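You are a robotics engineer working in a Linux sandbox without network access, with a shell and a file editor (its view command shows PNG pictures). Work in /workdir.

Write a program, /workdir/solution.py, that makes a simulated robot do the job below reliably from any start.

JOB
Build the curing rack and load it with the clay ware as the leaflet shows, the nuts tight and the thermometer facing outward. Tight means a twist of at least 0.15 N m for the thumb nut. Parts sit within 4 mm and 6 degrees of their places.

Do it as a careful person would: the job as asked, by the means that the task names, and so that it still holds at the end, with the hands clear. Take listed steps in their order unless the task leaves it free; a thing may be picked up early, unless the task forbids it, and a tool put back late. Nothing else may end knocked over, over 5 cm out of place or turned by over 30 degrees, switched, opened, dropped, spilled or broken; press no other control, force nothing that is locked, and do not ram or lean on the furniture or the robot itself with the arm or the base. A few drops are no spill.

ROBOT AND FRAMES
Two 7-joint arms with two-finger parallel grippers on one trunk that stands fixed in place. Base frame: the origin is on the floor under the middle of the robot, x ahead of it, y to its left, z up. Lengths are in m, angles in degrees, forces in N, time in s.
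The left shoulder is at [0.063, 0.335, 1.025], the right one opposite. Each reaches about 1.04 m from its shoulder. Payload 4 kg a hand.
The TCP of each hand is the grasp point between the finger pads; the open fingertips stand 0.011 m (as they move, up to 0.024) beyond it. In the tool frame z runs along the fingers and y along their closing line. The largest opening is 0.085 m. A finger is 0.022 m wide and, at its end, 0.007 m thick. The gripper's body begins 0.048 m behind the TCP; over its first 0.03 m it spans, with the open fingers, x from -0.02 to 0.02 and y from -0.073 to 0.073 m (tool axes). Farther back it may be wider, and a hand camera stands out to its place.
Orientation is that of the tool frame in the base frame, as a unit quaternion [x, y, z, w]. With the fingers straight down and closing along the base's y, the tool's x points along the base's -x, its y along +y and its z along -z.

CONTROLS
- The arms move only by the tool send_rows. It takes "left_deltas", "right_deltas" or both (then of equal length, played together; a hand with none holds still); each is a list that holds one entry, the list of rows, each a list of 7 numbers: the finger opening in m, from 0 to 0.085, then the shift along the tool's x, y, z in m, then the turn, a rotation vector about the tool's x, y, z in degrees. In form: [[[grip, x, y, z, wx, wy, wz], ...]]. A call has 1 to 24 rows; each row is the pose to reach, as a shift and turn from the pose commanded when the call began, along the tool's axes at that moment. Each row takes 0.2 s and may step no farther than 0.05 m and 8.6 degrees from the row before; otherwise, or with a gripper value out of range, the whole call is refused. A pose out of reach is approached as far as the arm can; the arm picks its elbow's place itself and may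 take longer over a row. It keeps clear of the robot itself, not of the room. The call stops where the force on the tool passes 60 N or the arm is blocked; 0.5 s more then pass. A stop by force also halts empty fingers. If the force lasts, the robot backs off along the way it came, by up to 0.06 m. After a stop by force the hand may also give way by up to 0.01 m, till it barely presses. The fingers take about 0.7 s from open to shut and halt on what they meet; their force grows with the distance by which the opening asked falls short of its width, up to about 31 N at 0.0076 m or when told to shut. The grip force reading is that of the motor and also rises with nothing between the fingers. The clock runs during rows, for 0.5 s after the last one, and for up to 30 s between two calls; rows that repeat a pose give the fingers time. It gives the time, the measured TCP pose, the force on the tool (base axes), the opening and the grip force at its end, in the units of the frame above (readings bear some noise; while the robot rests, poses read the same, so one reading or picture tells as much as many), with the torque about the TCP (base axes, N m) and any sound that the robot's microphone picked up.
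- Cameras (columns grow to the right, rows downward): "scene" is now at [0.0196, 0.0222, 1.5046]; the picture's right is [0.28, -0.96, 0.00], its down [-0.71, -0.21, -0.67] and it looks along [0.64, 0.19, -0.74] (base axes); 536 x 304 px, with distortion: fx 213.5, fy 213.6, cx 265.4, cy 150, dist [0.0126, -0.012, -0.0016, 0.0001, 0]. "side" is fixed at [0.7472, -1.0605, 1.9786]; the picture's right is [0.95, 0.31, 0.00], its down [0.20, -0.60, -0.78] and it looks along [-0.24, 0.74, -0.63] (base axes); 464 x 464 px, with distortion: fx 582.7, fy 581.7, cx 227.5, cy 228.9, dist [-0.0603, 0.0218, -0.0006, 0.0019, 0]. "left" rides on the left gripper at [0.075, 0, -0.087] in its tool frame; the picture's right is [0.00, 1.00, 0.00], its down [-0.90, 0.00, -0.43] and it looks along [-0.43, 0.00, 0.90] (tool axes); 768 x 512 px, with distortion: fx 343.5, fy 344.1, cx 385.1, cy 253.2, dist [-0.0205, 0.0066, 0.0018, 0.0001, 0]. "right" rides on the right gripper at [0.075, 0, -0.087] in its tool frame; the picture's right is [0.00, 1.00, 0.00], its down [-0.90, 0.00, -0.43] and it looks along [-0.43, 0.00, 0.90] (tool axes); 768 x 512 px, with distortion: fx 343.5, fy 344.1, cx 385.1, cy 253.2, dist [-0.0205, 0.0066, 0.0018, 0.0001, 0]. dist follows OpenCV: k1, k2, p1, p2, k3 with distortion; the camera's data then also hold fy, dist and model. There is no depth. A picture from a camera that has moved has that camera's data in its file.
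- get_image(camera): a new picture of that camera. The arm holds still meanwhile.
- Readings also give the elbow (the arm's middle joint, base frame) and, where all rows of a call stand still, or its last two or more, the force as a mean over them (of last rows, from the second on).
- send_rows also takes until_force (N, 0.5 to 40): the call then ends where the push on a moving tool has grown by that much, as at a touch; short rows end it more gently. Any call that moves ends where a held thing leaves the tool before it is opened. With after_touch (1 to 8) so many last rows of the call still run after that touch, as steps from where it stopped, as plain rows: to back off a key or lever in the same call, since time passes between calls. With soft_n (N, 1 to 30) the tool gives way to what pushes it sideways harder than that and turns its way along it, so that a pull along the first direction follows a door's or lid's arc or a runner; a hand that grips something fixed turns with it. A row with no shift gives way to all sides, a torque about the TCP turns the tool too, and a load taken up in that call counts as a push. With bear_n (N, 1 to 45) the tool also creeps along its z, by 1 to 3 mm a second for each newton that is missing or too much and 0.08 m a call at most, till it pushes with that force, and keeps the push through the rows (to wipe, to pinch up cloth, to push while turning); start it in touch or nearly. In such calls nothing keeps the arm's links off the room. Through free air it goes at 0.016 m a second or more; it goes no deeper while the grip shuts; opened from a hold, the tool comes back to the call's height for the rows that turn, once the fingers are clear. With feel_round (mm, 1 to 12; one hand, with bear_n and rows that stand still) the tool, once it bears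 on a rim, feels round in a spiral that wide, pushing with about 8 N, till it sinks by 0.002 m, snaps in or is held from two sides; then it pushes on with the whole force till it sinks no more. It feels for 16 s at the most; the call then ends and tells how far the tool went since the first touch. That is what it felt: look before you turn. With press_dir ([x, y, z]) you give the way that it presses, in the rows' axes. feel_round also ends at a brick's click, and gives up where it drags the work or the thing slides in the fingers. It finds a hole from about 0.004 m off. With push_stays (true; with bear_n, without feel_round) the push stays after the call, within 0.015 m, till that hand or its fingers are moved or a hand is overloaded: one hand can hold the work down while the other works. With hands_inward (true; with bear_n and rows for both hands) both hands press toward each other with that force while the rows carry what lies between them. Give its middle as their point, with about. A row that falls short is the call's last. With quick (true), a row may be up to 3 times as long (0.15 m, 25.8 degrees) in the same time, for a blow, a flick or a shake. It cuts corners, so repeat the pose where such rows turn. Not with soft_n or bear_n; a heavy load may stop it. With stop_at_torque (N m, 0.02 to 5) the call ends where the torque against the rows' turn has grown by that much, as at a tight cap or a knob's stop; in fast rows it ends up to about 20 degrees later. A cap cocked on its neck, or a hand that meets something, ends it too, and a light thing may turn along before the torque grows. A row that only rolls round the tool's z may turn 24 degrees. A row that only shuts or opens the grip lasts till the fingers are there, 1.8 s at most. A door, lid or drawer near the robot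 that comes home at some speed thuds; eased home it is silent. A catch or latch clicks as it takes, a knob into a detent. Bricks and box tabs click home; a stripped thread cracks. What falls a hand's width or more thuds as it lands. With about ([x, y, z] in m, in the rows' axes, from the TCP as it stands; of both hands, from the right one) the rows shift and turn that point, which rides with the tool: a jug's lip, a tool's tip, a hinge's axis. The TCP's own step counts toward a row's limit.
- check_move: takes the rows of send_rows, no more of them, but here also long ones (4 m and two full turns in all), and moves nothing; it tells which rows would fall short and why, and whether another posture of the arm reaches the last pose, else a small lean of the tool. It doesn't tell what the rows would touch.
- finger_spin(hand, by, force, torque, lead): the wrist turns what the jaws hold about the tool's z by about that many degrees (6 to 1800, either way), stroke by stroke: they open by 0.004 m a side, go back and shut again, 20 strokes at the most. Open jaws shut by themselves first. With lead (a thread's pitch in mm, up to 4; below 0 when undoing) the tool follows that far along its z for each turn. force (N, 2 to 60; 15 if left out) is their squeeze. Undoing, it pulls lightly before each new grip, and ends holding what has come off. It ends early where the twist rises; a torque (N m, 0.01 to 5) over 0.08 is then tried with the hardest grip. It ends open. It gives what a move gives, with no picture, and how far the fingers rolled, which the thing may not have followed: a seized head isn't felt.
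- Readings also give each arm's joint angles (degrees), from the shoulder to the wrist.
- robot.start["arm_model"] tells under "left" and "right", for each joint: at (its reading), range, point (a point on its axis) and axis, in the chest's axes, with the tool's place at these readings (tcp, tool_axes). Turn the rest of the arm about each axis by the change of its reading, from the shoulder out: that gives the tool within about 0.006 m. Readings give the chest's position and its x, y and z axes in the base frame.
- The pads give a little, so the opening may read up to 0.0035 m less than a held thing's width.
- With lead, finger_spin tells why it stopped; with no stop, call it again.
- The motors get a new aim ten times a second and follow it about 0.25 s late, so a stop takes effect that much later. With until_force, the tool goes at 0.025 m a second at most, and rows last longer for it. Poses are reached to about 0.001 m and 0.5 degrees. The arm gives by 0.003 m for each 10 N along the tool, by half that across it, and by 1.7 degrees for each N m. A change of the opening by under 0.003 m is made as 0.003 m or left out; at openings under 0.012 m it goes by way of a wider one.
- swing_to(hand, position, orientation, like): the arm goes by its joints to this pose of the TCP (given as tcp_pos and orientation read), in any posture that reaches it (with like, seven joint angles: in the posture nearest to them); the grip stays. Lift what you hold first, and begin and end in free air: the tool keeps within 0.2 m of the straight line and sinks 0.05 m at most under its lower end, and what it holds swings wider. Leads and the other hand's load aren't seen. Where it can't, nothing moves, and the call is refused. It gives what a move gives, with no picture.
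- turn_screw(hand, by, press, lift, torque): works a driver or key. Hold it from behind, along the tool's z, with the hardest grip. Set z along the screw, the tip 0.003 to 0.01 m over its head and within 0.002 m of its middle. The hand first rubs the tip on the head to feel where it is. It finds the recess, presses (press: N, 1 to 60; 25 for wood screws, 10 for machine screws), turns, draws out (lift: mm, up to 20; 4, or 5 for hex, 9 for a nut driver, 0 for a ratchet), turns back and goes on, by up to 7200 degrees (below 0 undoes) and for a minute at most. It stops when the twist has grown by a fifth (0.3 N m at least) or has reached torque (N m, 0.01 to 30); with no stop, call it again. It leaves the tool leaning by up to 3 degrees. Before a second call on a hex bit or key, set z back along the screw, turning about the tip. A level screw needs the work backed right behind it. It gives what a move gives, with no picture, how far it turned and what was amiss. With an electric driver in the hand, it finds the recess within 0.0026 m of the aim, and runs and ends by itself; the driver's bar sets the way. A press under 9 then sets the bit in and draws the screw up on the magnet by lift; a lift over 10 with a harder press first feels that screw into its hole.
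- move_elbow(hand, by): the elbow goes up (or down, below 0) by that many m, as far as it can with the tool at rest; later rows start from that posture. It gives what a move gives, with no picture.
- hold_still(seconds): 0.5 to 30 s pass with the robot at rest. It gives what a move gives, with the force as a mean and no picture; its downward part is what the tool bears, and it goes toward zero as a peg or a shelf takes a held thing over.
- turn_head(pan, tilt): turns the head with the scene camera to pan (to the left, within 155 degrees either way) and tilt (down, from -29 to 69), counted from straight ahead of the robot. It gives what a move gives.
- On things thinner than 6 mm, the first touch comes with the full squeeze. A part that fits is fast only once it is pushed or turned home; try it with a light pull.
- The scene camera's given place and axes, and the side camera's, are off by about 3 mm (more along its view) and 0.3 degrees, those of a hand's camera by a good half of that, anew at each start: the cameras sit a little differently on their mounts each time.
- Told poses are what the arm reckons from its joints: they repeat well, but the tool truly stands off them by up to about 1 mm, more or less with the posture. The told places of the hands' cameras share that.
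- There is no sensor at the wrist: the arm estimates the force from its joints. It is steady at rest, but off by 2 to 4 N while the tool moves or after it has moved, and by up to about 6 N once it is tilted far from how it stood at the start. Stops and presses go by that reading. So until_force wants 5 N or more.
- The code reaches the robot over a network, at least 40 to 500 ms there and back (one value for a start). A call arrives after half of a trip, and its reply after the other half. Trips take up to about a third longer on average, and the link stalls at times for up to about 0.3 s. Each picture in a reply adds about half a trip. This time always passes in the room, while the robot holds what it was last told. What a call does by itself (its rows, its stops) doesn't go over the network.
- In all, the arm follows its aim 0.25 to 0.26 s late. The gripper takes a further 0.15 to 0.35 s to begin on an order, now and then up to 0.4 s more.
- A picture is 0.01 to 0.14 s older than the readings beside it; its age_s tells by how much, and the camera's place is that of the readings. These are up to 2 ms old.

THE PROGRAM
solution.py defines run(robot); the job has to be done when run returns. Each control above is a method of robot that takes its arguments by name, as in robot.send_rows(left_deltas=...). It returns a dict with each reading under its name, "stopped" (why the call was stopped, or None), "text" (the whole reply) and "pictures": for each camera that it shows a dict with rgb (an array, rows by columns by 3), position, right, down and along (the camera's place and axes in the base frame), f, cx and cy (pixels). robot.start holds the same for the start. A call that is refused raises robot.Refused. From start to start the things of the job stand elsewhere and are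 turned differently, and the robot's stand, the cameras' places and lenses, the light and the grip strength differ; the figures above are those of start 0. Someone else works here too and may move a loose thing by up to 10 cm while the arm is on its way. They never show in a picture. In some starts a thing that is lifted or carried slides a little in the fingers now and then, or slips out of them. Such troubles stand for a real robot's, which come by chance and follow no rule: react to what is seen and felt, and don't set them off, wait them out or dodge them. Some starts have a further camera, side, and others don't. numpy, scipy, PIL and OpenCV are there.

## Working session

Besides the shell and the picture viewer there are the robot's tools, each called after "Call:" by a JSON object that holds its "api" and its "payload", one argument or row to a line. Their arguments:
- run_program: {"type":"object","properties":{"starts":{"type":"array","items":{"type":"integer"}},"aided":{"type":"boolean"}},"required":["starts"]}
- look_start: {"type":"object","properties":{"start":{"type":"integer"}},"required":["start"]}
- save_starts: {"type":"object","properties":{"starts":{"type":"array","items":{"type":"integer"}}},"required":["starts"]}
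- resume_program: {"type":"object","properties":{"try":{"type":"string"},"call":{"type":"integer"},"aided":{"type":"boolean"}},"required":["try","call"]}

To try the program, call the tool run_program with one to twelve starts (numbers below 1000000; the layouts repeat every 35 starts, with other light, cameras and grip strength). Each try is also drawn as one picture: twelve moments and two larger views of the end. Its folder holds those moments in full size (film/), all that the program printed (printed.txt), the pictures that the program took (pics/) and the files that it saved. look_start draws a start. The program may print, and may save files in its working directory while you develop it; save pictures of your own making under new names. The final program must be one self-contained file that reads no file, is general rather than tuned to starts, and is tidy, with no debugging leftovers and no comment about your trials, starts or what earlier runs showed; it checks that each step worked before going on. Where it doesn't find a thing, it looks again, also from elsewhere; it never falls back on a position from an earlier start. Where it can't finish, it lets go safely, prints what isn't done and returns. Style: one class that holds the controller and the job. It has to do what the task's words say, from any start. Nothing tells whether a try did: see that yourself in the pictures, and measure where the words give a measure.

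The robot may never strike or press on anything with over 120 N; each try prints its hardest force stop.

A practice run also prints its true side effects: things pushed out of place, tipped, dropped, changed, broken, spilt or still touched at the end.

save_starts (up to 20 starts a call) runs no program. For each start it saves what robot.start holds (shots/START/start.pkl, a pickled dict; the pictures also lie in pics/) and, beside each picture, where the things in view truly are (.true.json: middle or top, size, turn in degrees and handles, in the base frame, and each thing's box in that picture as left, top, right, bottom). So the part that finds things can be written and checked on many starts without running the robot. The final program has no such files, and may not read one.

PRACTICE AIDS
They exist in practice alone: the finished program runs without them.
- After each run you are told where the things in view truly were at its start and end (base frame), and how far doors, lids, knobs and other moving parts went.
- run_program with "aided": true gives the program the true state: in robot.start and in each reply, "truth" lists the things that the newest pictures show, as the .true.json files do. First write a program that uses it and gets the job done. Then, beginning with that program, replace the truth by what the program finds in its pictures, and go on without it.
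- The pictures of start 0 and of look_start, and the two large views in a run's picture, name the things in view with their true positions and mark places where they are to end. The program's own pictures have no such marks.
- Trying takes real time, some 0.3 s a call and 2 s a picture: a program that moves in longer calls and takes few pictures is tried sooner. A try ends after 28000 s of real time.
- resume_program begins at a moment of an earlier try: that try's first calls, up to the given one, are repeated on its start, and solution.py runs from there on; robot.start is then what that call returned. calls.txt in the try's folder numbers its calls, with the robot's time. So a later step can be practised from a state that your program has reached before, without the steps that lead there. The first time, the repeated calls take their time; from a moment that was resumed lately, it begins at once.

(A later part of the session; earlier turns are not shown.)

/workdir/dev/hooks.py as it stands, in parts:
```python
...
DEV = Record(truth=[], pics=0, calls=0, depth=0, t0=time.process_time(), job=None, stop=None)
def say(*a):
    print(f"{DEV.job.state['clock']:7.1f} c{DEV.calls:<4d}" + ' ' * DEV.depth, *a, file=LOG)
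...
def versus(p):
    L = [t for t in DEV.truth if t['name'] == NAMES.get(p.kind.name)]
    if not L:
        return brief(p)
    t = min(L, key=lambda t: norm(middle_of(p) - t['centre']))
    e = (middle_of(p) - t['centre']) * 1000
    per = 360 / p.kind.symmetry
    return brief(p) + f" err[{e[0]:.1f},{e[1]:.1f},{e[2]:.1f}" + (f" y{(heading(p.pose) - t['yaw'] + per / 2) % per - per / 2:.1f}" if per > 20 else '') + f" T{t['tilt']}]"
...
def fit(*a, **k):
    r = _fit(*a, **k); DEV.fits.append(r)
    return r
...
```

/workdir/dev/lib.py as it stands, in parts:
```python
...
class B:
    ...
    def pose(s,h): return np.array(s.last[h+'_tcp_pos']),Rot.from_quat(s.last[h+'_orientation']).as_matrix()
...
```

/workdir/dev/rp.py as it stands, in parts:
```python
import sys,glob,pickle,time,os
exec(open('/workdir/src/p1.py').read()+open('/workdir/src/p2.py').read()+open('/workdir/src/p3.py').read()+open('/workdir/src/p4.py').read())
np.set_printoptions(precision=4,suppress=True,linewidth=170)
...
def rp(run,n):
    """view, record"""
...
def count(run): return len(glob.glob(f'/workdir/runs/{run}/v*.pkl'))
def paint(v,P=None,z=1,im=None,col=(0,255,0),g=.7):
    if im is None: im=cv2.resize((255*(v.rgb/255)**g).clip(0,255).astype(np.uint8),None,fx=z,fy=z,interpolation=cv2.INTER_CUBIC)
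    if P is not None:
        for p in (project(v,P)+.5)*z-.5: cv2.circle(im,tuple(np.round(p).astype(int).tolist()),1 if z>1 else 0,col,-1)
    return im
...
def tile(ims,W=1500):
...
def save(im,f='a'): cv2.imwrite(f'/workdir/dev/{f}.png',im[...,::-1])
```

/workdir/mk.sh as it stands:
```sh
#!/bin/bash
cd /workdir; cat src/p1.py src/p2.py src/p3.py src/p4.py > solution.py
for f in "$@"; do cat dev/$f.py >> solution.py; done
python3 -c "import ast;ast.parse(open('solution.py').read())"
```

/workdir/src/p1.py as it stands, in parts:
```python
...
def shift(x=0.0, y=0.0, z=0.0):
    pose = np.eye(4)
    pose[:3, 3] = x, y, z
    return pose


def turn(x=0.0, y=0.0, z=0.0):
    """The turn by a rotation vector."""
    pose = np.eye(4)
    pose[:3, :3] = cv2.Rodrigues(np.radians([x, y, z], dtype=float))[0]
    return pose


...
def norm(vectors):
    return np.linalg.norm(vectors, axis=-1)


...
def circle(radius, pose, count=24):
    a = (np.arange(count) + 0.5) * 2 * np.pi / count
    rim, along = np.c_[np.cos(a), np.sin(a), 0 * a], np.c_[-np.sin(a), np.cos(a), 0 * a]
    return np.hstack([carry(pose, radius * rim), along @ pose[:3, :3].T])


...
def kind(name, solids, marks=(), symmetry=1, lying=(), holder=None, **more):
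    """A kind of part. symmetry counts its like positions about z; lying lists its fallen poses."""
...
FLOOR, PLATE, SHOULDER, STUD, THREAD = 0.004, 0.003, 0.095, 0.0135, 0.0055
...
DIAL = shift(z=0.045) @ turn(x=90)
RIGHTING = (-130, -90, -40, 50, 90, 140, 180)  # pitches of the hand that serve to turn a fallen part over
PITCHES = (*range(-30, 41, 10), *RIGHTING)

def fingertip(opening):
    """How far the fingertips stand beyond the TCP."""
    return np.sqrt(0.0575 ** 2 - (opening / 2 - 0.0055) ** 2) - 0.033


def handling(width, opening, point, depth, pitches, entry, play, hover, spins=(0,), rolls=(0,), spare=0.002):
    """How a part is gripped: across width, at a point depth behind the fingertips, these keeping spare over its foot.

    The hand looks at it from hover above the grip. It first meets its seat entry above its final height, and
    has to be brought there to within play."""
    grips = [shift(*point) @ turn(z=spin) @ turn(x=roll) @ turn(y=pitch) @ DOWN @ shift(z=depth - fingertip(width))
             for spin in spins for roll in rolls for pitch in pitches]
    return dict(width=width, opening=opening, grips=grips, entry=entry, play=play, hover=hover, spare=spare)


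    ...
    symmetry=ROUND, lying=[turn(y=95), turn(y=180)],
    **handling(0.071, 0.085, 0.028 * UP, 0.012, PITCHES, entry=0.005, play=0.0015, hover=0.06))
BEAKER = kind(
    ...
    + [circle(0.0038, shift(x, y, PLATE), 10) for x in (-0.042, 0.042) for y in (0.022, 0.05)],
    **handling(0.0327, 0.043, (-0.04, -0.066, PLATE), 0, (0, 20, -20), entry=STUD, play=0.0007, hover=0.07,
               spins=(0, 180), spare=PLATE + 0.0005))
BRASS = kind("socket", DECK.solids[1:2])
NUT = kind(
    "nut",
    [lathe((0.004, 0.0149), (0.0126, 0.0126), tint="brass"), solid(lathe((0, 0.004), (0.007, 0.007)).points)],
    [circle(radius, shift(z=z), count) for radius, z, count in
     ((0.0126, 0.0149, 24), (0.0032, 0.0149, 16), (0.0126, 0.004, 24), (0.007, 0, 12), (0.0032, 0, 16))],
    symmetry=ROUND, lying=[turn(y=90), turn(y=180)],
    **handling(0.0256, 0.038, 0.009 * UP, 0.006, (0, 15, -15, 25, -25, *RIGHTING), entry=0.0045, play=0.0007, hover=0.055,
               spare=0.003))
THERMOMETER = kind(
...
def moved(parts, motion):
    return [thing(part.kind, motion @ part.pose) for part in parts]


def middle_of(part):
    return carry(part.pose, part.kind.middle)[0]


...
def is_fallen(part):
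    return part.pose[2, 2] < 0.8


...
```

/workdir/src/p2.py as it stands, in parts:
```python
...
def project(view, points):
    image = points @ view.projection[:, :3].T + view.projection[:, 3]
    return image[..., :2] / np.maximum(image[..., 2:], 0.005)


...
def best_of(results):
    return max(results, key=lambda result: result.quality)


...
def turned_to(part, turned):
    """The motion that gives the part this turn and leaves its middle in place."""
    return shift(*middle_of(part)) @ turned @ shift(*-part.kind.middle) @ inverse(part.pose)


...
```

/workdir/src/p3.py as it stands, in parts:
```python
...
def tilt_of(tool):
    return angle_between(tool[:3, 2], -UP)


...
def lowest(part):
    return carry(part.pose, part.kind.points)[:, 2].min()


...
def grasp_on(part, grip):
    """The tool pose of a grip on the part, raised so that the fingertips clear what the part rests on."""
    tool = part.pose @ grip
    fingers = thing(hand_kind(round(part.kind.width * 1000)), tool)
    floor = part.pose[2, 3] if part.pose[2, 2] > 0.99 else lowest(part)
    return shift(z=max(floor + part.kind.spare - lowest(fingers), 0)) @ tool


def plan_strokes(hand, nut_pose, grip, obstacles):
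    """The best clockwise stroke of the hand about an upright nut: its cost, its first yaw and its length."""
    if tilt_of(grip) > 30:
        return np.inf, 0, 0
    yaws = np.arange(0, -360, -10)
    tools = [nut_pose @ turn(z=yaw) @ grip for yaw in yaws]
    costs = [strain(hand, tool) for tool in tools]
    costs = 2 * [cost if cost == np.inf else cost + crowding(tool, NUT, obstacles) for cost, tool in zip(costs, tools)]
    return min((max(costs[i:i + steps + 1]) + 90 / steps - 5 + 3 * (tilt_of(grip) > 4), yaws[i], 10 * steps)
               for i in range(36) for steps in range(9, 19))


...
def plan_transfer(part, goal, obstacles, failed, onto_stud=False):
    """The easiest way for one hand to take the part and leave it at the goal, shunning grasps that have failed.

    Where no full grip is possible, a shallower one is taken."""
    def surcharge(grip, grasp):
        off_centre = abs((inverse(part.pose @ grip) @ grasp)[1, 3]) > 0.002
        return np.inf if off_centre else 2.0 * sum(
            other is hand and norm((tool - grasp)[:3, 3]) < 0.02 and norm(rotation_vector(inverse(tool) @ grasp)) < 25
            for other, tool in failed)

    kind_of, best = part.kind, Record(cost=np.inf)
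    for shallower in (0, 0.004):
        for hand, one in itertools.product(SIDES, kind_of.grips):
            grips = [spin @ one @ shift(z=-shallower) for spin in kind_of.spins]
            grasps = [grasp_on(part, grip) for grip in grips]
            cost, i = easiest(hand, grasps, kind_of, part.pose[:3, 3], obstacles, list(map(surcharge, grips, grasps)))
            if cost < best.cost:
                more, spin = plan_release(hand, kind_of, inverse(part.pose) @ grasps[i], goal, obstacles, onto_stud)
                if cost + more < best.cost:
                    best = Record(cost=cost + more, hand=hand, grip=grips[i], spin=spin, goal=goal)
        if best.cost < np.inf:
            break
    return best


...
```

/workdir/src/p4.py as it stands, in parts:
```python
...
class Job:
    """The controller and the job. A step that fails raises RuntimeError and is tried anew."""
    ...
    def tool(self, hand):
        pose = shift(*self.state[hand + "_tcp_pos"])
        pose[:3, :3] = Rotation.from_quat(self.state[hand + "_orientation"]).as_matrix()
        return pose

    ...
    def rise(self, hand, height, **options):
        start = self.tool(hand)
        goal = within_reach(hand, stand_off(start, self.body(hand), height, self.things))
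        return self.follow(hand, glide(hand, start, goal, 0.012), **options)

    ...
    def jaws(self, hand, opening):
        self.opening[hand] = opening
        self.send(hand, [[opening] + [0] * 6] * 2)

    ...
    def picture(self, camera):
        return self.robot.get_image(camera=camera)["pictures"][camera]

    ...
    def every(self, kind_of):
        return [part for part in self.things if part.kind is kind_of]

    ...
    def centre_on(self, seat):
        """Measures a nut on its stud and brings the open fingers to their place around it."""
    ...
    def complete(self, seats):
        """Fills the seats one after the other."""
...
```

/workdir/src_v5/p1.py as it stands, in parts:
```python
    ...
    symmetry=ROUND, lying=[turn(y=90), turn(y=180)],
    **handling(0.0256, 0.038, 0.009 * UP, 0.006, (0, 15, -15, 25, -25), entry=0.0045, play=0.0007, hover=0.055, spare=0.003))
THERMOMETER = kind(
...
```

```bash
cd /workdir; python3 - <<'E'
def sub(f,a,b,n=1):
    s=open(f).read(); assert s.count(a)==n,(f,a,s.count(a)); open(f,'w').write(s.replace(a,b))
def cut(f,a,b,new):
    s=open(f).read(); i=s.index(a); j=s.index(b,i); open(f,'w').write(s[:i]+new+s[j:])
f='src/p1.py'
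cut(f,"RIGHTING = ","\n\ndef fingertip","")
sub(f,"def handling(width, opening, point, depth, pitches, entry, play, hover, spins=(0,), rolls=(0,), spare=0.002):","def handling(width, opening, point, depth, entry, play, hover, spins=(0,), rolls=(0,), pitches=range(0, 360, 10), spare=0.002):")
s=open(f).read().replace(" PITCHES,",""); open(f,'w').write(s)
sub(f,"""0, (0, 20, -20), entry=STUD, play=0.0007, hover=0.07,
               spins=(0, 180), spare""","""0, entry=STUD, play=0.0007, hover=0.07,
               spins=(0, 180), pitches=(0, 20, -20), spare""")
sub(f,"""(0, 15, -15, 25, -25, *RIGHTING), entry=0.0045, play=0.0007, hover=0.055,
               spare=0.003))""","""entry=0.0045, play=0.0007, hover=0.055, spare=0.003))""")
f='src/p3.py'
sub(f,"""            grasps = [grasp_on(part, grip) for grip in grips]
""","""            grips = [grip for grip in grips if (part.pose @ grip)[2, 2] < -0.46]
            grasps = [grasp_on(part, grip) for grip in grips]
""")
sub(f,"if tilt_of(grip) > 30:","if tilt_of(grip) > 32:")
E
grep -n "handling(" src/p1.py; cd dev; export OMP_NUM_THREADS=1 OPENBLAS_NUM_THREADS=1; (timeout 560 python3 n5.py 028_start3 s0204 NUT 0 > o1.txt 2>&1 & timeout 560 python3 dry.py $(seq 0 34) > o2.txt 2>&1; wait); cat o1.txt o2.txt
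```

```text
151:def handling(width, opening, point, depth, entry, play, hover, spins=(0,), rolls=(0,), pitches=range(0, 360, 10), spare=0.002):
175:    **handling(0.071, 0.085, 0.028 * UP, 0.012, entry=0.005, play=0.0015, hover=0.06))
180:    **handling(0.0525, 0.07, 0.04 * UP, 0.016, entry=0.005, play=0.0015, hover=0.055))
188:    **handling(0.014, 0.04, 0.06 * UP, 0.012, entry=0.024, play=0.0005, hover=0.075))
197:    **handling(0.0327, 0.043, (-0.04, -0.066, PLATE), 0, entry=STUD, play=0.0007, hover=0.07,
206:    **handling(0.0256, 0.038, 0.009 * UP, 0.006, entry=0.0045, play=0.0007, hover=0.055, spare=0.003))
212:    **handling(0.044, 0.06, 0.045 * UP, 0.012, entry=0.0156, play=0.0005, hover=0.055,
[ 0.48 -0.21] t90 gap65: r0.0/p90>[ 0.28 -0.01]t90 r5.7/p50>[0.28 0.  ]t0 r0.6/p-0 16s
[0.25 0.17] t180 gap72: r2.6/p-130>[0.28 0.01]t90 l5.7/p50>[0.28 0.  ]t0 l0.6/p-0 16s
[0.58 0.17] t90 gap21: l0.1/p90>[0.28 0.01]t90 l5.7/p50>[0.28 0.  ]t0 r0.6/p-0 15s
[ 0.55 -0.38] t180 gap15: r2.8/p-130>[0.28 0.01]t90 l5.7/p50>[0.28 0.  ]t0 l0.6/p-0 16s
[0.3 0.2] t90 gap51: r5.8/p-40>[0.28 0.  ]t0 l0.6/p-0 8s
[ 0.35 -0.1 ] t180 gap26: r3.4/p140>[ 0.29 -0.17]t90 l5.8/p-40>[0.28 0.  ]t0 l0.6/p-0 37s
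[0.28 0.06] t90 gap31: l6.2/p-40>[0.28 0.  ]t0 l0.6/p-0 8s
[ 0.46 -0.13] t180 gap12: r2.8/p-130>[0.28 0.01]t90 l5.7/p50>[0.28 0.  ]t0 l0.6/p-0 20s
[0.59 0.07] t90 gap20: FAIL 14s
[ 0.49 -0.13] t180 gap7: r2.7/p-130>[0.28 0.01]t90 l5.7/p50>[0.28 0.  ]t0 l0.6/p-0 21s
0 potL0 potR10 potR20 pstL0 pstL0 pstL10 pstL20 decL0 nutR0 nutL0/180 nutR0 nutL0/180 nutR0/180 nutR0/180 beaL20 beaR20 beaR10 theR28 | t730 cpu7 span0.726 j7 140 room 13 post
1 potR10 potR0 potR10 pstL20 pstL10 pstL10 pstL20 decL0 nutR0 nutL0/180 nutR0/180 nutR0/180 nutR0/180 beaR10 beaR10 beaR10 theR10 | t683 cpu6 span0.726 j7 140 room 14 pot
2 potL0 potL20 potR30 pstL10 pstL10 pstL10 pstL20 decL0 nutR0 nutL0/180 nutR0 nutL0/180 nutR0 nutL0/180 nutR0/180 beaL20 beaR30 beaR20 theR28 | t777 cpu9 span0.726 j7 140 room 13 nut
3 potR10 potR0 potR20 pstL20 pstL0 pstL10 pstL20 decL0 nutR0 nutL0/180 nutR0/180 nutR0/180 nutR0/180 beaR20 beaR10 beaR20 theR20 | t684 cpu6 span0.726 j7 140 room 12 nut
4 potR10 potR0 potR20 pstL10 pstL0 pstL10 pstL20 decL0 nutR0 nutL0/180 nutR0 nutL0/180 nutR0/180 nutR0/180 beaR20 beaR10 beaR10 theR20 | t727 cpu9 span0.726 j7 140 room 12 nut
5 potL0 potL10 potR30 pstL10 pstL10 pstL10 pstL20 decL0 nutR0 nutL0/180 nutR0 nutL0/180 nutR0 nutL0/180 nutR0/180 beaL0 beaL30 beaR20 theR20 | t769 cpu8 span0.726 j7 140 room 13 beaker
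6 potR10 potR0 potR20 pstL10 pstL10 pstL10 pstL20 decL0 nutR0 nutL0/180 nutR0/180 nutR0/180 nutR0/180 beaR20 beaR10 beaR10 theR20 | t682 cpu6 span0.729 j7 140 room 12 beaker
7 potR20 potR10 potR20 pstL20 pstL10 pstL10 pstL20 decL0 nutR0 nutL0/180 nutR0 nutL0/180 nutR0/180 nutR0/180 beaR20 beaR20 beaR10 theR20 | t716 cpu8 span0.726 j7 140 room 12 pot
8 potL10 potR10 potR20 pstL20 pstL10 pstL10 pstL20 decL0 nutR0 nutL0/180 nutR0 nutL0/180 nutR0/180 nutR0/180 beaL20 beaR20 beaR20 theR28 | t735 cpu7 span0.726 j7 140 room 14 thermometer
9 potL10 potR0 potR20 pstL10 pstL0 pstL10 pstL20 decL0 nutR0 nutL0/180 nutR0 nutL0/180 nutR0/180 nutR0/180 beaL20 beaR10 beaR10 theR22 | t729 cpu7 span0.726 j7 140 room 13 nut
10 potL10 potR10 potR10 pstL10 pstL0 pstL10 pstL20 decL0 nutR0 nutL0/180 nutR0 nutL0/180 nutR0 nutL0/180 nutR0/180 beaL20 beaR20 beaR20 theR20 | t775 cpu9 span0.726 j7 140 room 14 nut
11 potL10 potR20 potR10 pstL10 pstL10 pstL10 pstL20 decL0 nutR0 nutL0/180 nutR0 nutL0/180 nutR0 nutL0/180 nutR0/180 beaL20 beaR30 beaR20 theR22 | t774 cpu8 span0.726 j7 140 room 12 nut
12 potR10 potR0 potR20 pstL20 pstL10 pstL10 pstL20 decL0 nutR0 nutL0/180 nutR0/180 nutR0/180 nutR0/180 beaR20 beaR10 beaR10 theR20 | t679 cpu6 span0.726 j7 140 room 14 nut
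13 potR10 potR0 potR10 pstL20 pstL10 pstL10 pstL20 decL0 nutR0 nutL0/180 nutR0/180 nutR0/180 nutR0/180 beaR10 beaR10 beaR10 theR10 | t683 cpu6 span0.726 j7 140 room 10 nut
14 potR10 potR0 potR10 pstL20 pstL10 pstL10 pstL20 decL0 nutR0 nutL0/180 nutR0/180 nutR0/180 nutR0/180 beaR20 beaR10 beaR10 theR20 | t678 cpu6 span0.736 j7 120 room 9 wrist
15 potR10 potR0 potR10 pstL30 pstL10 pstL10 pstL20 decL0 nutR0 nutL0/180 nutR0/180 nutR0/180 nutR0/180 beaR20 beaR10 beaR10 theR20 | t679 cpu6 span0.726 j7 120 room 12 wrist
16 potL10 potR10 potR20 pstL10 pstL0 pstL10 pstL20 decL0 nutR0 nutL0/180 nutR0 nutL0/180 nutR0 nutL0/180 nutR0/180 beaL20 beaR20 beaR20 theR20 | t768 cpu8 span0.726 j7 140 room 14 nut
17 potL10 potR10 potR20 pstL10 pstL0 pstL10 pstL20 decL0 nutR0 nutL0/180 nutR0 nutL0/180 nutR0/180 nutR0/180 beaL0 beaR20 beaR10 theR28 | t732 cpu7 span0.726 j7 140 room 13 nut
18 potR0 potR0 potR10 pstL20 pstL10 pstL10 pstL20 decL20 nutR0 nutL10/180 nutR0/180 nutR0/180 nutR0/180 beaR10 beaR0 beaR10 theR10 | t727 cpu7 span0.726 j7 140 room 14 nut
19 potR20 potR10 potR20 pstL30 pstL10 pstL10 pstL20 decL0 nutR0 nutL0/180 nutR20/150 nutR0 nutL0/180 nutR0/180 beaR20 beaR20 beaR20 theR20 | t744 cpu8 span0.726 j7 140 room 12 nut
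20 potR10 potR10 potR20 pstL30 pstL20 pstL10 pstL20 decL0 nutR0 nutL0/180 nutR20/150 nutR0/180 nutR0/180 beaR10 beaR10 beaR20 theR20 | t707 cpu6 span0.727 j7 93 room 13 nut
21 potL0 potR20 potR20 pstL10 pstL10 pstL10 pstL20 decL0 nutR0 nutL0/180 nutR0 nutL0/180 nutR0 nutL0/180 nutR0/180 beaL20 beaR20 beaR20 theR22 | t769 cpu9 span0.726 j7 140 room 13 pot
22 potR20 potR10 potR0 pstL20 pstL10 pstL10 pstL20 decL0 nutR0 nutL0/180 nutR20/140 nutR0/180 nutR0/180 beaR20 beaR20 beaR20 theR20 | t711 cpu6 span0.731 j7 120 room 14 pot
23 potR0 potR0 potR10 pstL10 pstL10 pstL10 pstL10 decL0 nutR0/180 nutR0/180 nutR0/180 nutR0/180 beaR10 beaR10 beaR10 theR20 | t646 cpu5 span0.736 j7 140 room 13 pot
24 potR10 potR0 potR20 pstL20 pstL0 pstL10 pstL20 decL0 nutR0 nutL0/180 nutR0/180 nutR0/180 nutR0/180 beaR10 beaR0 beaR10 theR20 | t684 cpu6 span0.726 j7 140 room 14 beaker
25 potR0 potR0 potR10 pstL10 pstL10 pstL10 pstL10 decL0 nutR0/180 nutR0/180 nutR0/180 nutR0/180 beaR10 beaR0 beaR10 theR20 | t658 cpu5 span0.729 j7 140 room 9 wrist
26 potR10 potR0 potR10 pstL20 pstL0 pstL10 pstL20 decL0 nutR0 nutL0/180 nutR0/180 nutR0/180 nutR0/180 beaR20 beaR10 beaR10 theR20 | t678 cpu6 span0.732 j7 140 room 13 pot
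27 potR10 potR0 potR20 pstL20 pstL10 pstL10 pstL20 decL0 nutR0 nutL10/180 nutR0/180 nutR0/180 nutR0/180 beaR10 beaR10 beaR10 theR20 | t737 cpu7 span0.726 j7 140 room 13 pot
28 potR10 potR0 potR10 pstL20 pstL10 pstL10 pstL20 decL0 nutR0 nutL0/180 nutR0/180 nutR0/180 nutR0/180 beaR20 beaR10 beaR20 theR20 | t680 cpu6 span0.726 j7 140 room 14 pot
29 potL10 potR10 potR20 pstL10 pstL10 pstL10 pstL20 decL0 nutR0 nutL0/180 nutR0 nutL0/180 nutR0/180 nutR0/180 beaR20 beaR10 beaR10 theR20 | t727 cpu7 span0.726 j7 140 room 14 pot
30 potR10 potR0 potR20 pstL30 pstL20 pstL10 pstL10 decL0 nutR0 nutL0/180 nutR0/180 nutR0/180 nutR0/180 beaR10 beaR10 beaR10 theR20 | t691 cpu6 span0.726 j7 140 room 13 beaker
31 potR20 potR10 potR20 pstL30 pstL10 pstL20 pstL20 decL0 nutR0 nutL0/180 nutR0 nutL0/180 nutR0/180 nutR0/180 beaR30 beaR20 beaR20 theR30 | t722 cpu7 span0.732 j7 91 room 11 pot
32 potL0 potR10 potR10 pstL10 pstL0 pstL10 pstL20 decL0 nutR0 nutL0/180 nutR0 nutL0/180 nutR0/180 nutR0/180 beaL20 beaR20 beaR10 theR22 | t733 cpu7 span0.726 j7 140 room 10 pot
33 potR10 potR10 potR10 pstL10 pstL10 pstL10 pstL10 decL0 nutR0 nutL0/180 nutR0 nutL0/180 nutR0/180 nutR0/180 beaR10 beaR10 beaR10 theR10 | t713 cpu8 span0.726 j7 140 room 13 deck
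34 potR10 potR10 potR20 pstL20 pstL10 pstL10 pstL20 decL0 nutR0 nutL0/180 nutR0/180 nutR0/180 nutR0/180 beaR20 beaR10 beaR10 theR20 | t677 cpu6 span0.733 j7 140 room 14 nut
```

```bash
cd /workdir; cat > dev/x6.py <<'E'

# experiment: lets parts fall in mid-carry
DROP = Record(kinds=globals().get('DROP_KINDS', {'nut': 2}), rng=None, count={}, open=None)
_send = Job.send
def send(self, hand, rows, **options):
    load = self.load
    if load and load.hand == hand and not options and len(rows) > 7 and not is_fallen(load.part) and not hasattr(load, 'passed') \
            and DROP.count.get(id(load.part), 0) < DROP.kinds.get(load.part.kind.name, 0):
        DROP.rng = DROP.rng or np.random.default_rng(int(1e6 * self.things[1].pose[0, 3]) + globals().get('SEED', 0))
        DROP.count[id(load.part)] = DROP.count.get(id(load.part), 0) + 1
        k = DROP.rng.integers(0, len(rows) - 3)
        rows = np.array(rows[:k + 5]); rows[k:, 0] = min(load.part.kind.width + 0.02, 0.085)
        at = self.tool(hand) @ shift(*rows[min(k + 2, len(rows) - 1), 1:4])
        _send(self, hand, rows); _send(self, hand, [[0.0] + [0] * 6] * 2)
        self.picture('scene')
        say('DROP', load.part.kind.name, at[:3, 3].round(3))
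        DROP.open = (load.part.kind.name, at[:3, 3].round(2), self.state['clock'], [])
        return 'the held thing left the tool'
    return _send(self, hand, rows, **options)
Job.send = send
_seek = Job.seek
def seek(self, part):
    t0 = self.state['clock']; p0 = DEV.pics
    try:
        _seek(self, part)
    finally:
        print('seek', DROP.open and DROP.open[1], versus(part), f"{self.state['clock'] - t0:.0f}s v{p0 + 1}-{DEV.pics}"); DROP.open = None
Job.seek = seek
def screw_down(self, seat):
    self.jaws(seat.hand, NUT.opening); self.centre_on(seat); print('  on stud', versus(seat.part))
    self.rise(seat.hand, NUT.hover); seat.done = True
Job.screw_down = screw_down
def build(self):
    for seat in self.seats:
        if seat.kind.name in DROP.kinds and not seat.done:
            try:
                self.complete([seat])
            except RuntimeError as e:
                print('FAILED', e)
                loose = [p for p in self.every(seat.kind) if all(p is not s.part for s in self.seats)]
                bad = max(loose, key=lambda p: DROP.count.get(id(p), 0))
                if seat.kind is not NUT: return
                self.things.remove(bad)
Job.build = build
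E
python3 dev/mkres.py 028_start3 s0204 x6
```

```text
resume at call 204
```

Call:
{"api": "resume_program", "payload": {
  "try": "028_start3",
  "call": 204,
  "aided": true
}}

```text
start 3: the program ran to its end; ended at 1235 s after 397 calls; force stops 0; side effects: none; picture: runs/032_start3/film.png
truly, at the start (base frame, m): blue oven pan middle [0.47, 0.042, 0.929], turned -91.0 degrees; upper deck middle [0.595, 0.342, 0.941], turned 0.0 degrees; square post middle [0.48, 0.467, 0.979], turned -90.0 degrees; square post middle [0.55, 0.467, 0.979], turned -90.0 degrees; square post middle [0.62, 0.467, 0.979], turned -90.0 degrees; square post middle [0.69, 0.467, 0.979], turned -90.0 degrees; little clay pot middle [0.462, -0.215, 0.955], turned -164.0 degrees; clay beaker middle [0.495, -0.342, 0.951], turned -90.0 degrees; little clay pot middle [0.599, -0.248, 0.955], turned -90.0 degrees; clay beaker middle [0.582, -0.347, 0.951], turned 9.0 degrees; little clay pot middle [0.703, -0.248, 0.955], turned -90.0 degrees; clay beaker middle [0.728, -0.336, 0.951], turned 167.0 degrees; oven thermometer middle [0.73, -0.408, 0.958], turned -90.0 degrees; thumb nut middle [0.485, -0.413, 0.932], turned -90.0 degrees; thumb nut middle [0.543, -0.413, 0.932], turned -90.0 degrees; thumb nut middle [0.601, -0.413, 0.932], turned -90.0 degrees
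truly, at the end (base frame, m): blue oven pan middle [0.47, 0.042, 0.929], turned -91.0 degrees; upper deck middle [0.471, 0.041, 1.03], turned -91.0 degrees; square post middle [0.532, -0.091, 0.973], turned -91.0 degrees; square post middle [0.405, -0.089, 0.973], turned 179.0 degrees; square post middle [0.535, 0.173, 0.973], turned -91.0 degrees; square post middle [0.409, 0.174, 0.973], turned -91.0 degrees; little clay pot middle [0.471, 0.126, 0.949], turned -134.0 degrees; clay beaker middle [0.495, -0.342, 0.951], turned -90.0 degrees; little clay pot middle [0.47, 0.042, 0.949], turned -45.0 degrees; clay beaker middle [0.582, -0.347, 0.951], turned 9.0 degrees; little clay pot middle [0.468, -0.041, 0.949], turned -15.0 degrees; clay beaker middle [0.728, -0.336, 0.951], turned 167.0 degrees; oven thermometer middle [0.73, -0.408, 0.958], turned -90.0 degrees; thumb nut middle [0.534, 0.173, 1.024], turned -177.0 degrees; thumb nut middle [0.409, 0.174, 1.03], turned 163.0 degrees; thumb nut middle [0.531, -0.091, 1.03], turned 99.0 degrees
trying again: the nut is not in the fingers as it should be
seek [ 0.35 -0.3   0.97] nut(0.3755,-0.3522,0.9213 y0.0 t0.0) err[1.5,0.8,-0.7 T0] 16s v6-8
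trying again: the nut is not in the fingers as it should be
seek [0.28 0.   0.98] nut(0.3008,-0.0798,0.9220 y120.0 t179.7) err[-0.2,0.2,-0.0 T180] 31s v13-15
  on stud nut(0.5377,0.1727,1.0304 y-91.0 t0.0) err[3.7,-0.3,6.4 T180]
trying again: the nut is not in the fingers as it should be
seek [0.44 0.03 1.09] nut(0.4498,-0.0065,1.0242 y0.0 t0.0) err[0.8,0.5,0.2 T0] 144s v27-37
trying again: the nut is not in the fingers as it should be
seek [0.44 0.02 1.07] nut(0.4474,0.0022,1.0242 y0.0 t0.0) err[0.4,1.2,0.2 T0] 25s v42-44
  on stud nut(0.4097,0.1753,1.0304 y-90.7 t0.0) err[0.7,1.3,0.4 T0]
trying again: the nut is not in the fingers as it should be
seek [ 0.59 -0.37  1.07] nut(0.5982,-0.3944,0.9314 y0.0 t0.0) err[1.2,0.6,-0.6 T0] 19s v57-59
trying again: the nut is not in the fingers as it should be
seek [ 0.6  -0.4   1.07] nut(0.5994,-0.3940,0.9309 y0.0 t0.0) err[1.4,1.0,-1.1 T0] 24s v63-65
  on stud nut(0.5326,-0.0888,1.0294 y-90.6 t0.0) err[0.6,2.2,-0.6 T0]
trying again: the nut is not in the fingers as it should be
seek [ 0.57 -0.3   1.09] nut(0.5906,-0.2898,0.9308 y-120.0 t179.7) err[58.6,-198.8,-99.2 T0] 24s v78-80
trying again: the nut is not in the fingers as it should be
seek [ 0.59 -0.29  1.09] nut(0.5914,-0.2907,0.9309 y-120.0 t179.3) err[59.4,-199.7,-99.1 T0] 26s v86-88
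  on stud nut(0.4069,-0.0901,1.0246 y-90.6 t0.0) err[-124.1,0.9,-5.4 T0]
end 1234.9 pics 97 cpu 97
```

```bash
cd /workdir; grep -E "examine|next_move|candidates|DROP|measure_load|lift|NONE|MISS|!!" runs/032_start3/log.txt | cut -c1-200 | sed -n '8,62p'
```

```text
  407.7 c224    !! drive RuntimeError('the nut is not in the fingers as it should be')
  416.1 c228   candidates v6 nut(0.3740,-0.3496,0.9323 y0.0 t0.0) nut(0.3746,-0.3504,0.9324 y180.0 t180.0) nut(0.3710,-0.3484,0.9372 y-39.0 t90.0)
  422.8 c230    examine v7x1 nut(0.3761,-0.3522,0.9223 y0.0 t0.0) err[2.1,0.8,0.3 T0] q1.99 s1.00
  427.9 c232    examine v8x2 nut(0.3755,-0.3522,0.9213 y0.0 t0.0) err[1.5,0.8,-0.7 T0] q1.99 s1.00
  427.9 c232   next_move right cost0.0 pitch-0 nut(0.2800,0.0000,0.9224 y0.0 t0.0)
  435.3 c234    examine v9x1 nut(0.3759,-0.3523,0.9223 y0.0 t0.0) err[1.9,0.7,0.3 T0] q1.92 s1.00
  439.4 c237    examine v10x2 nut(0.3760,-0.3522,0.9223 y0.0 t0.0) err[2.0,0.8,0.3 T0] q1.96 s1.00
  441.0 c239    examine v11x2 nut(0.3758,-0.3522,0.9218 y0.0 t0.0) err[1.8,0.8,-0.2 T0] q1.98 s1.00
  444.8 c241    lift v11 e[-0.9 -0.2 -0.3] w0.0252 F25.5 tilt0 right
  450.6 c244     DROP nut [0.28  0.001 0.977]
  450.6 c244    !! drive RuntimeError('the nut is not in the fingers as it should be')
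  472.3 c253   candidates v13 nut(0.3012,-0.0768,0.9323 y0.0 t0.0) nut(0.3012,-0.0773,0.9323 y180.0 t180.0) nut(0.3022,-0.0787,0.9372 y107.6 t90.0)
  480.4 c255    examine v14x1 nut(0.3012,-0.0804,0.9239 y180.0 t179.5) err[0.2,-0.4,1.9 T180] q1.86 s1.00
  485.5 c257    examine v15x2 nut(0.3008,-0.0798,0.9220 y120.0 t179.7) err[-0.2,0.2,-0.0 T180] q1.83 s1.00
  485.5 c257   next_move right cost3.1 pitch-130 nut(0.2800,0.0000,0.9272 y-90.0 t90.0)
  522.0 c265    examine v16x1 nut(0.3014,-0.0787,0.9219 y120.0 t0.0) err[0.4,1.3,-0.1 T180] q1.98 s1.00
  522.0 c265   next_move left cost0.6 pitch-0 direct
  549.5 c273    examine v17x1 nut(0.3019,-0.0813,0.9215 y120.0 t0.0) err[0.9,-1.3,-0.5 T180] q1.72 s1.00
  553.5 c276    examine v18x2 nut(0.3013,-0.0805,0.9192 y120.0 t0.0) err[0.3,-0.5,-2.8 T180] q1.75 s1.00
  555.1 c278    examine v19x2 nut(0.3012,-0.0805,0.9192 y120.0 t0.0) err[0.2,-0.5,-2.8 T180] q1.74 s1.00
  558.7 c280    lift v19 e[-0.6  0.1  0.1] w0.0261 F26.0 tilt0 left
  565.5 c283   measure_load v20 nut(0.5360,0.1742,1.0543 y-110.7 t0.2) err[0.0,1.2,-3.7 T180] q1.84/1.86 in[-0.7 -0.1 20.1]
  579.7 c292   next_move right cost1.2 pitch-0 direct
  595.6 c299    examine v23x1 nut(0.5445,-0.4120,0.9321 y0.0 t0.0) err[1.5,1.0,0.1 T0] q2.18 s1.00
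  599.7 c302    examine v24x2 nut(0.5442,-0.4121,0.9311 y0.0 t0.0) err[1.2,0.9,-0.9 T0] q2.09 s1.00
  601.3 c304    examine v25x2 nut(0.5442,-0.4119,0.9311 y0.0 t0.0) err[1.2,1.1,-0.9 T0] q2.08 s1.00
  604.9 c306    lift v25 e[-0.4 -0.3  0.4] w0.0261 F25.2 tilt0 right
  612.2 c309    DROP nut [0.442 0.035 1.088]
  612.2 c309   !! drive RuntimeError('the nut is not in the fingers as it should be')
  634.2 c318   candidates v27 nut(0.4561,0.0168,1.0276 y-120.0 t90.0)
  645.4 c322    examine v28x1 NOT nut(0.4561,0.0168,1.0276 y-120.0 t90.0) err[7.1,23.8,3.6 T0] q0.65 s1.00
  650.2 c324   candidates v29 nut(0.3941,0.0505,0.9372 y-2.7 t90.0) nut(0.3944,0.0779,0.9372 y0.4 t90.0) nut(0.3944,0.1231,0.9371 y-3.2 t90.0)
  650.2 c324    look_at NONE nut(0.3941,0.0505,0.9372 y-2.7 t90.0)
  650.2 c324    look_at NONE nut(0.3944,0.0779,0.9372 y0.4 t90.0)
  673.9 c331    examine v30x1 NOT nut(0.3944,0.1231,0.9371 y-3.2 t90.0) err[-54.6,130.1,-86.9 T0] q0.54 s1.00
  692.5 c338   candidates v31 nut(0.3951,0.1377,0.9371 y-0.1 t90.0) nut(0.3954,0.1587,0.9372 y0.8 t90.0) nut(0.3928,-0.0334,0.9371 y0.5 t90.0)
  713.5 c345    examine v32x1 nut(0.2990,0.0756,1.0219 y0.1 t138.3) err[-150.0,82.6,-2.1 T0] q1.05 s1.00
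  721.2 c348    examine v33x2 NOT nut(0.2990,0.0756,1.0219 y0.1 t138.3) err[-150.0,82.6,-2.1 T0] q0.63 s1.00
  729.6 c351    examine v34x1 NOT nut(0.3954,0.1587,0.9372 y-1.4 t90.0) err[-138.6,-14.3,-86.8 T180] q0.89 s0.15
  729.6 c351    look_at NONE nut(0.3928,-0.0334,0.9371 y0.5 t90.0)
  748.6 c358   candidates v35 nut(0.4500,-0.0060,1.0229 y0.0 t0.0) nut(0.4479,-0.0068,1.0230 y180.0 t180.0) nut(0.4468,-0.0062,1.0275 y11.6 t90.0)
  754.8 c360    examine v36x1 nut(0.4497,-0.0063,1.0233 y0.0 t0.0) err[0.7,0.7,-0.7 T0] q2.10 s1.00
  759.9 c362    examine v37x2 nut(0.4498,-0.0065,1.0242 y0.0 t0.0) err[0.8,0.5,0.2 T0] q2.11 s1.00
  759.9 c362   next_move left cost1.2 pitch-0 direct
  768.9 c365    examine v38x1 nut(0.4499,-0.0065,1.0235 y0.0 t0.0) err[0.9,0.5,-0.5 T0] q2.13 s1.00
  772.9 c368    examine v39x2 nut(0.4499,-0.0070,1.0248 y0.0 t0.0) err[0.9,-0.0,0.8 T0] q2.13 s1.00
  774.5 c370    examine v40x2 nut(0.4498,-0.0071,1.0248 y0.0 t0.0) err[0.8,-0.1,0.8 T0] q2.11 s1.00
  778.2 c372    lift v40 e[-0.5  0.1  0. ] w0.0255 F25.9 tilt0 left
  782.2 c375    DROP nut [0.445 0.017 1.072]
  782.2 c375   !! drive RuntimeError('the nut is not in the fingers as it should be')
  795.2 c381   candidates v42 nut(0.4482,0.0017,1.0231 y0.0 t0.0) nut(0.4499,0.0013,1.0231 y180.0 t180.0) nut(0.4517,0.0002,1.0276 y152.2 t90.0)
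  806.2 c385    examine v43x1 nut(0.4472,0.0024,1.0235 y-0.0 t0.0) err[0.2,1.4,-0.5 T0] q2.10 s1.00
  811.4 c387    examine v44x2 nut(0.4474,0.0022,1.0242 y0.0 t0.0) err[0.4,1.2,0.2 T0] q2.12 s1.00
  811.4 c387   next_move left cost1.4 pitch-0 direct
  820.8 c390    examine v45x1 nut(0.4475,0.0020,1.0236 y0.0 t0.0) err[0.5,1.0,-0.4 T0] q2.13 s1.00
```

```bash
cd /workdir; grep -E "examine|next_move|candidates|DROP|measure_load|lift|NONE|MISS|!!" runs/032_start3/log.txt | cut -c1-170 | tail -32
```

```text
  971.0 c475    lift v67 e[-0.2  0.7  0.5] w0.0252 F25.8 tilt0 right
  979.8 c478   measure_load v68 nut(0.5332,-0.0919,1.0529 y-170.6 t0.1) err[1.2,2.1,-1.1 T1] q2.20/2.22 in[-0.  -0.  20.4]
 1007.4 c501   next_move right cost0.8 pitch-0 direct
 1019.0 c505    examine v74x1 nut(0.6605,-0.4121,0.9322 y0.0 t0.0) err[128.5,-321.1,-97.8 T0] q2.03 s1.00
 1023.0 c508    examine v75x2 nut(0.6601,-0.4120,0.9307 y0.0 t0.0) err[128.1,-321.0,-99.3 T0] q2.06 s1.00
 1024.7 c510    examine v76x2 nut(0.6602,-0.4120,0.9310 y0.0 t0.0) err[128.2,-321.0,-99.0 T0] q2.05 s1.00
 1028.1 c512    lift v76 e[ 0.6 -0.1 -0.3] w0.0252 F25.6 tilt0 right
 1033.7 c515    DROP nut [ 0.568 -0.295  1.086]
 1033.7 c515   !! drive RuntimeError('the nut is not in the fingers as it should be')
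 1045.5 c521   candidates v78 nut(0.5907,-0.2890,0.9326 y180.0 t180.0) nut(0.5892,-0.2888,0.9325 y0.0 t0.0) nut(0.5869,-0.2885,0.9372 y0.4 t90.0)
 1056.3 c525    examine v79x1 nut(0.5912,-0.2897,0.9320 y-120.0 t179.6) err[59.2,-198.7,-98.0 T0] q1.94 s1.00
 1061.4 c527    examine v80x2 nut(0.5906,-0.2898,0.9308 y-120.0 t179.7) err[58.6,-198.8,-99.2 T0] q1.95 s1.00
 1061.4 c527   next_move left cost2.3 pitch-130 nut(0.2800,0.0000,0.9272 y90.0 t90.0)
 1088.7 c534    examine v81x1 nut(0.5895,-0.2899,0.9319 y-120.0 t0.0) err[57.5,-198.9,-98.1 T0] q1.88 s1.00
 1088.7 c534   next_move right cost0.7 pitch-0 direct
 1108.1 c541    examine v82x1 nut(0.5913,-0.2879,0.9313 y-120.0 t0.0) err[59.3,-196.9,-98.7 T0] q1.97 s1.00
 1112.2 c544    examine v83x2 nut(0.5910,-0.2891,0.9280 y-120.0 t0.0) err[59.0,-198.1,-102.0 T0] q1.91 s1.00
 1113.8 c546    examine v84x2 nut(0.5907,-0.2898,0.9263 y-120.0 t0.0) err[58.7,-198.8,-103.7 T0] q1.91 s1.00
 1117.3 c548    lift v84 e[-0.4 -0.5  0.6] w0.0261 F25.5 tilt0 right
 1121.3 c551    DROP nut [ 0.591 -0.29   1.087]
 1121.3 c551   !! drive RuntimeError('the nut is not in the fingers as it should be')
 1135.1 c557   candidates v86 nut(0.5914,-0.2898,0.9325 y180.0 t180.0) nut(0.5900,-0.2895,0.9325 y0.0 t0.0) nut(0.5913,-0.2886,0.9372 y175.5 t90.0)
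 1145.8 c561    examine v87x1 nut(0.5919,-0.2905,0.9321 y-120.0 t179.0) err[59.9,-199.5,-97.9 T0] q1.91 s1.00
 1151.0 c563    examine v88x2 nut(0.5914,-0.2907,0.9309 y-120.0 t179.3) err[59.4,-199.7,-99.1 T0] q1.94 s1.00
 1151.0 c563   next_move left cost2.4 pitch-130 nut(0.2800,0.0000,0.9272 y90.0 t90.0)
 1178.1 c570    examine v89x1 nut(0.5902,-0.2910,0.9320 y-120.0 t0.0) err[58.2,-200.0,-98.0 T0] q1.85 s1.00
 1178.1 c570   next_move right cost0.7 pitch-0 direct
 1197.6 c577    examine v90x1 nut(0.5920,-0.2889,0.9314 y-120.0 t0.0) err[60.0,-197.9,-98.6 T0] q1.92 s1.00
 1201.6 c580    examine v91x2 nut(0.5915,-0.2900,0.9278 y-120.0 t0.0) err[59.5,-199.0,-102.2 T0] q1.87 s1.00
 1203.2 c582    examine v92x2 nut(0.5914,-0.2908,0.9268 y-120.0 t0.0) err[59.4,-199.8,-103.2 T0] q1.87 s1.00
 1206.7 c584    lift v92 e[-0.8  0.1  0.4] w0.0261 F26.0 tilt0 right
 1211.2 c586   measure_load v93 nut(0.4088,-0.0879,1.0514 y-70.6 t0.4) err[-123.2,3.1,21.4 T0] q1.80/1.80 in[-0.6  0.  20.2]
```

```bash
cd /workdir/dev; export OMP_NUM_THREADS=1 OPENBLAS_NUM_THREADS=1; cat > n6.py <<'E'
from rp import *
import rp as M
run='032_start3'
ims=[]
for n in (27,29):
    v,d=rp(run,n); im=paint(v)
    for t in d.true:
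        if t.kind is NUT: cv2.circle(im,tuple(project(v,middle_of(t)).astype(int).tolist()),22,(255,0,0),1)
    ims.append(im)
for n in (14,15,79,80,87,88,7,8):
    v,d=rp(run,n); v2=d.parts
    c=min([p for p in d.parts if p.kind is NUT],key=lambda p:norm(project(v,middle_of(p))-(384,256)))
    q=project(v,middle_of(c)).astype(int); ims.append(cv2.resize(paint(v)[q[1]-45:q[1]+45,q[0]-45:q[0]+45],(188,188),interpolation=cv2.INTER_CUBIC))
save(tile(ims,1560))
for a,b in ((14,15),(79,80),(87,88),(7,8),(36,37),(43,44),(58,59),(64,65)):
    v1,_=rp(run,a); v2,d=rp(run,b); c=min([p for p in d.parts if p.kind is NUT],key=lambda p:norm(project(v2,middle_of(p))-(384,256)))
    out=[]
    for views in ([v1],[v2],[v1,v2]):
        for tilt in (0,180):
            rs=[fit(views,[c],[],[.003,.003,.003,3,3,0],(6,4,3,2,2),start=shift(z=z)@turned_to(c,turn(y=tilt))) for z in (-.003,0,.003)]
            r=best_of(rs); out.append(f"{r.quality:.2f}@{lowest(moved([c],r.motion)[0])*1000:.0f}")
        out.append('|')
    print(a,b,*out)
E
python3 n6.py
```

```text
14 15 1.77@913 1.83@916 | 1.69@913 1.81@916 | 1.76@911 1.82@915 |
79 80 1.88@921 1.93@925 | 1.91@921 1.96@925 | 1.89@919 1.94@923 |
87 88 1.86@921 1.94@925 | 1.87@921 1.97@924 | 1.89@919 1.95@923 |
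7 8 1.97@914 1.71@917 | 2.02@916 1.73@919 | 1.98@913 1.69@917 |
36 37 2.09@1017 1.81@1019 | 2.13@1017 1.78@1021 | 2.11@1017 1.77@1020 |
43 44 2.12@1017 1.77@1021 | 2.15@1017 1.82@1021 | 2.11@1017 1.76@1021 |
58 59 1.90@925 1.58@929 | 2.10@924 1.76@928 | 1.98@924 1.64@928 |
64 65 1.89@924 1.60@927 | 2.06@925 1.73@927 | 1.96@923 1.64@927 |
```

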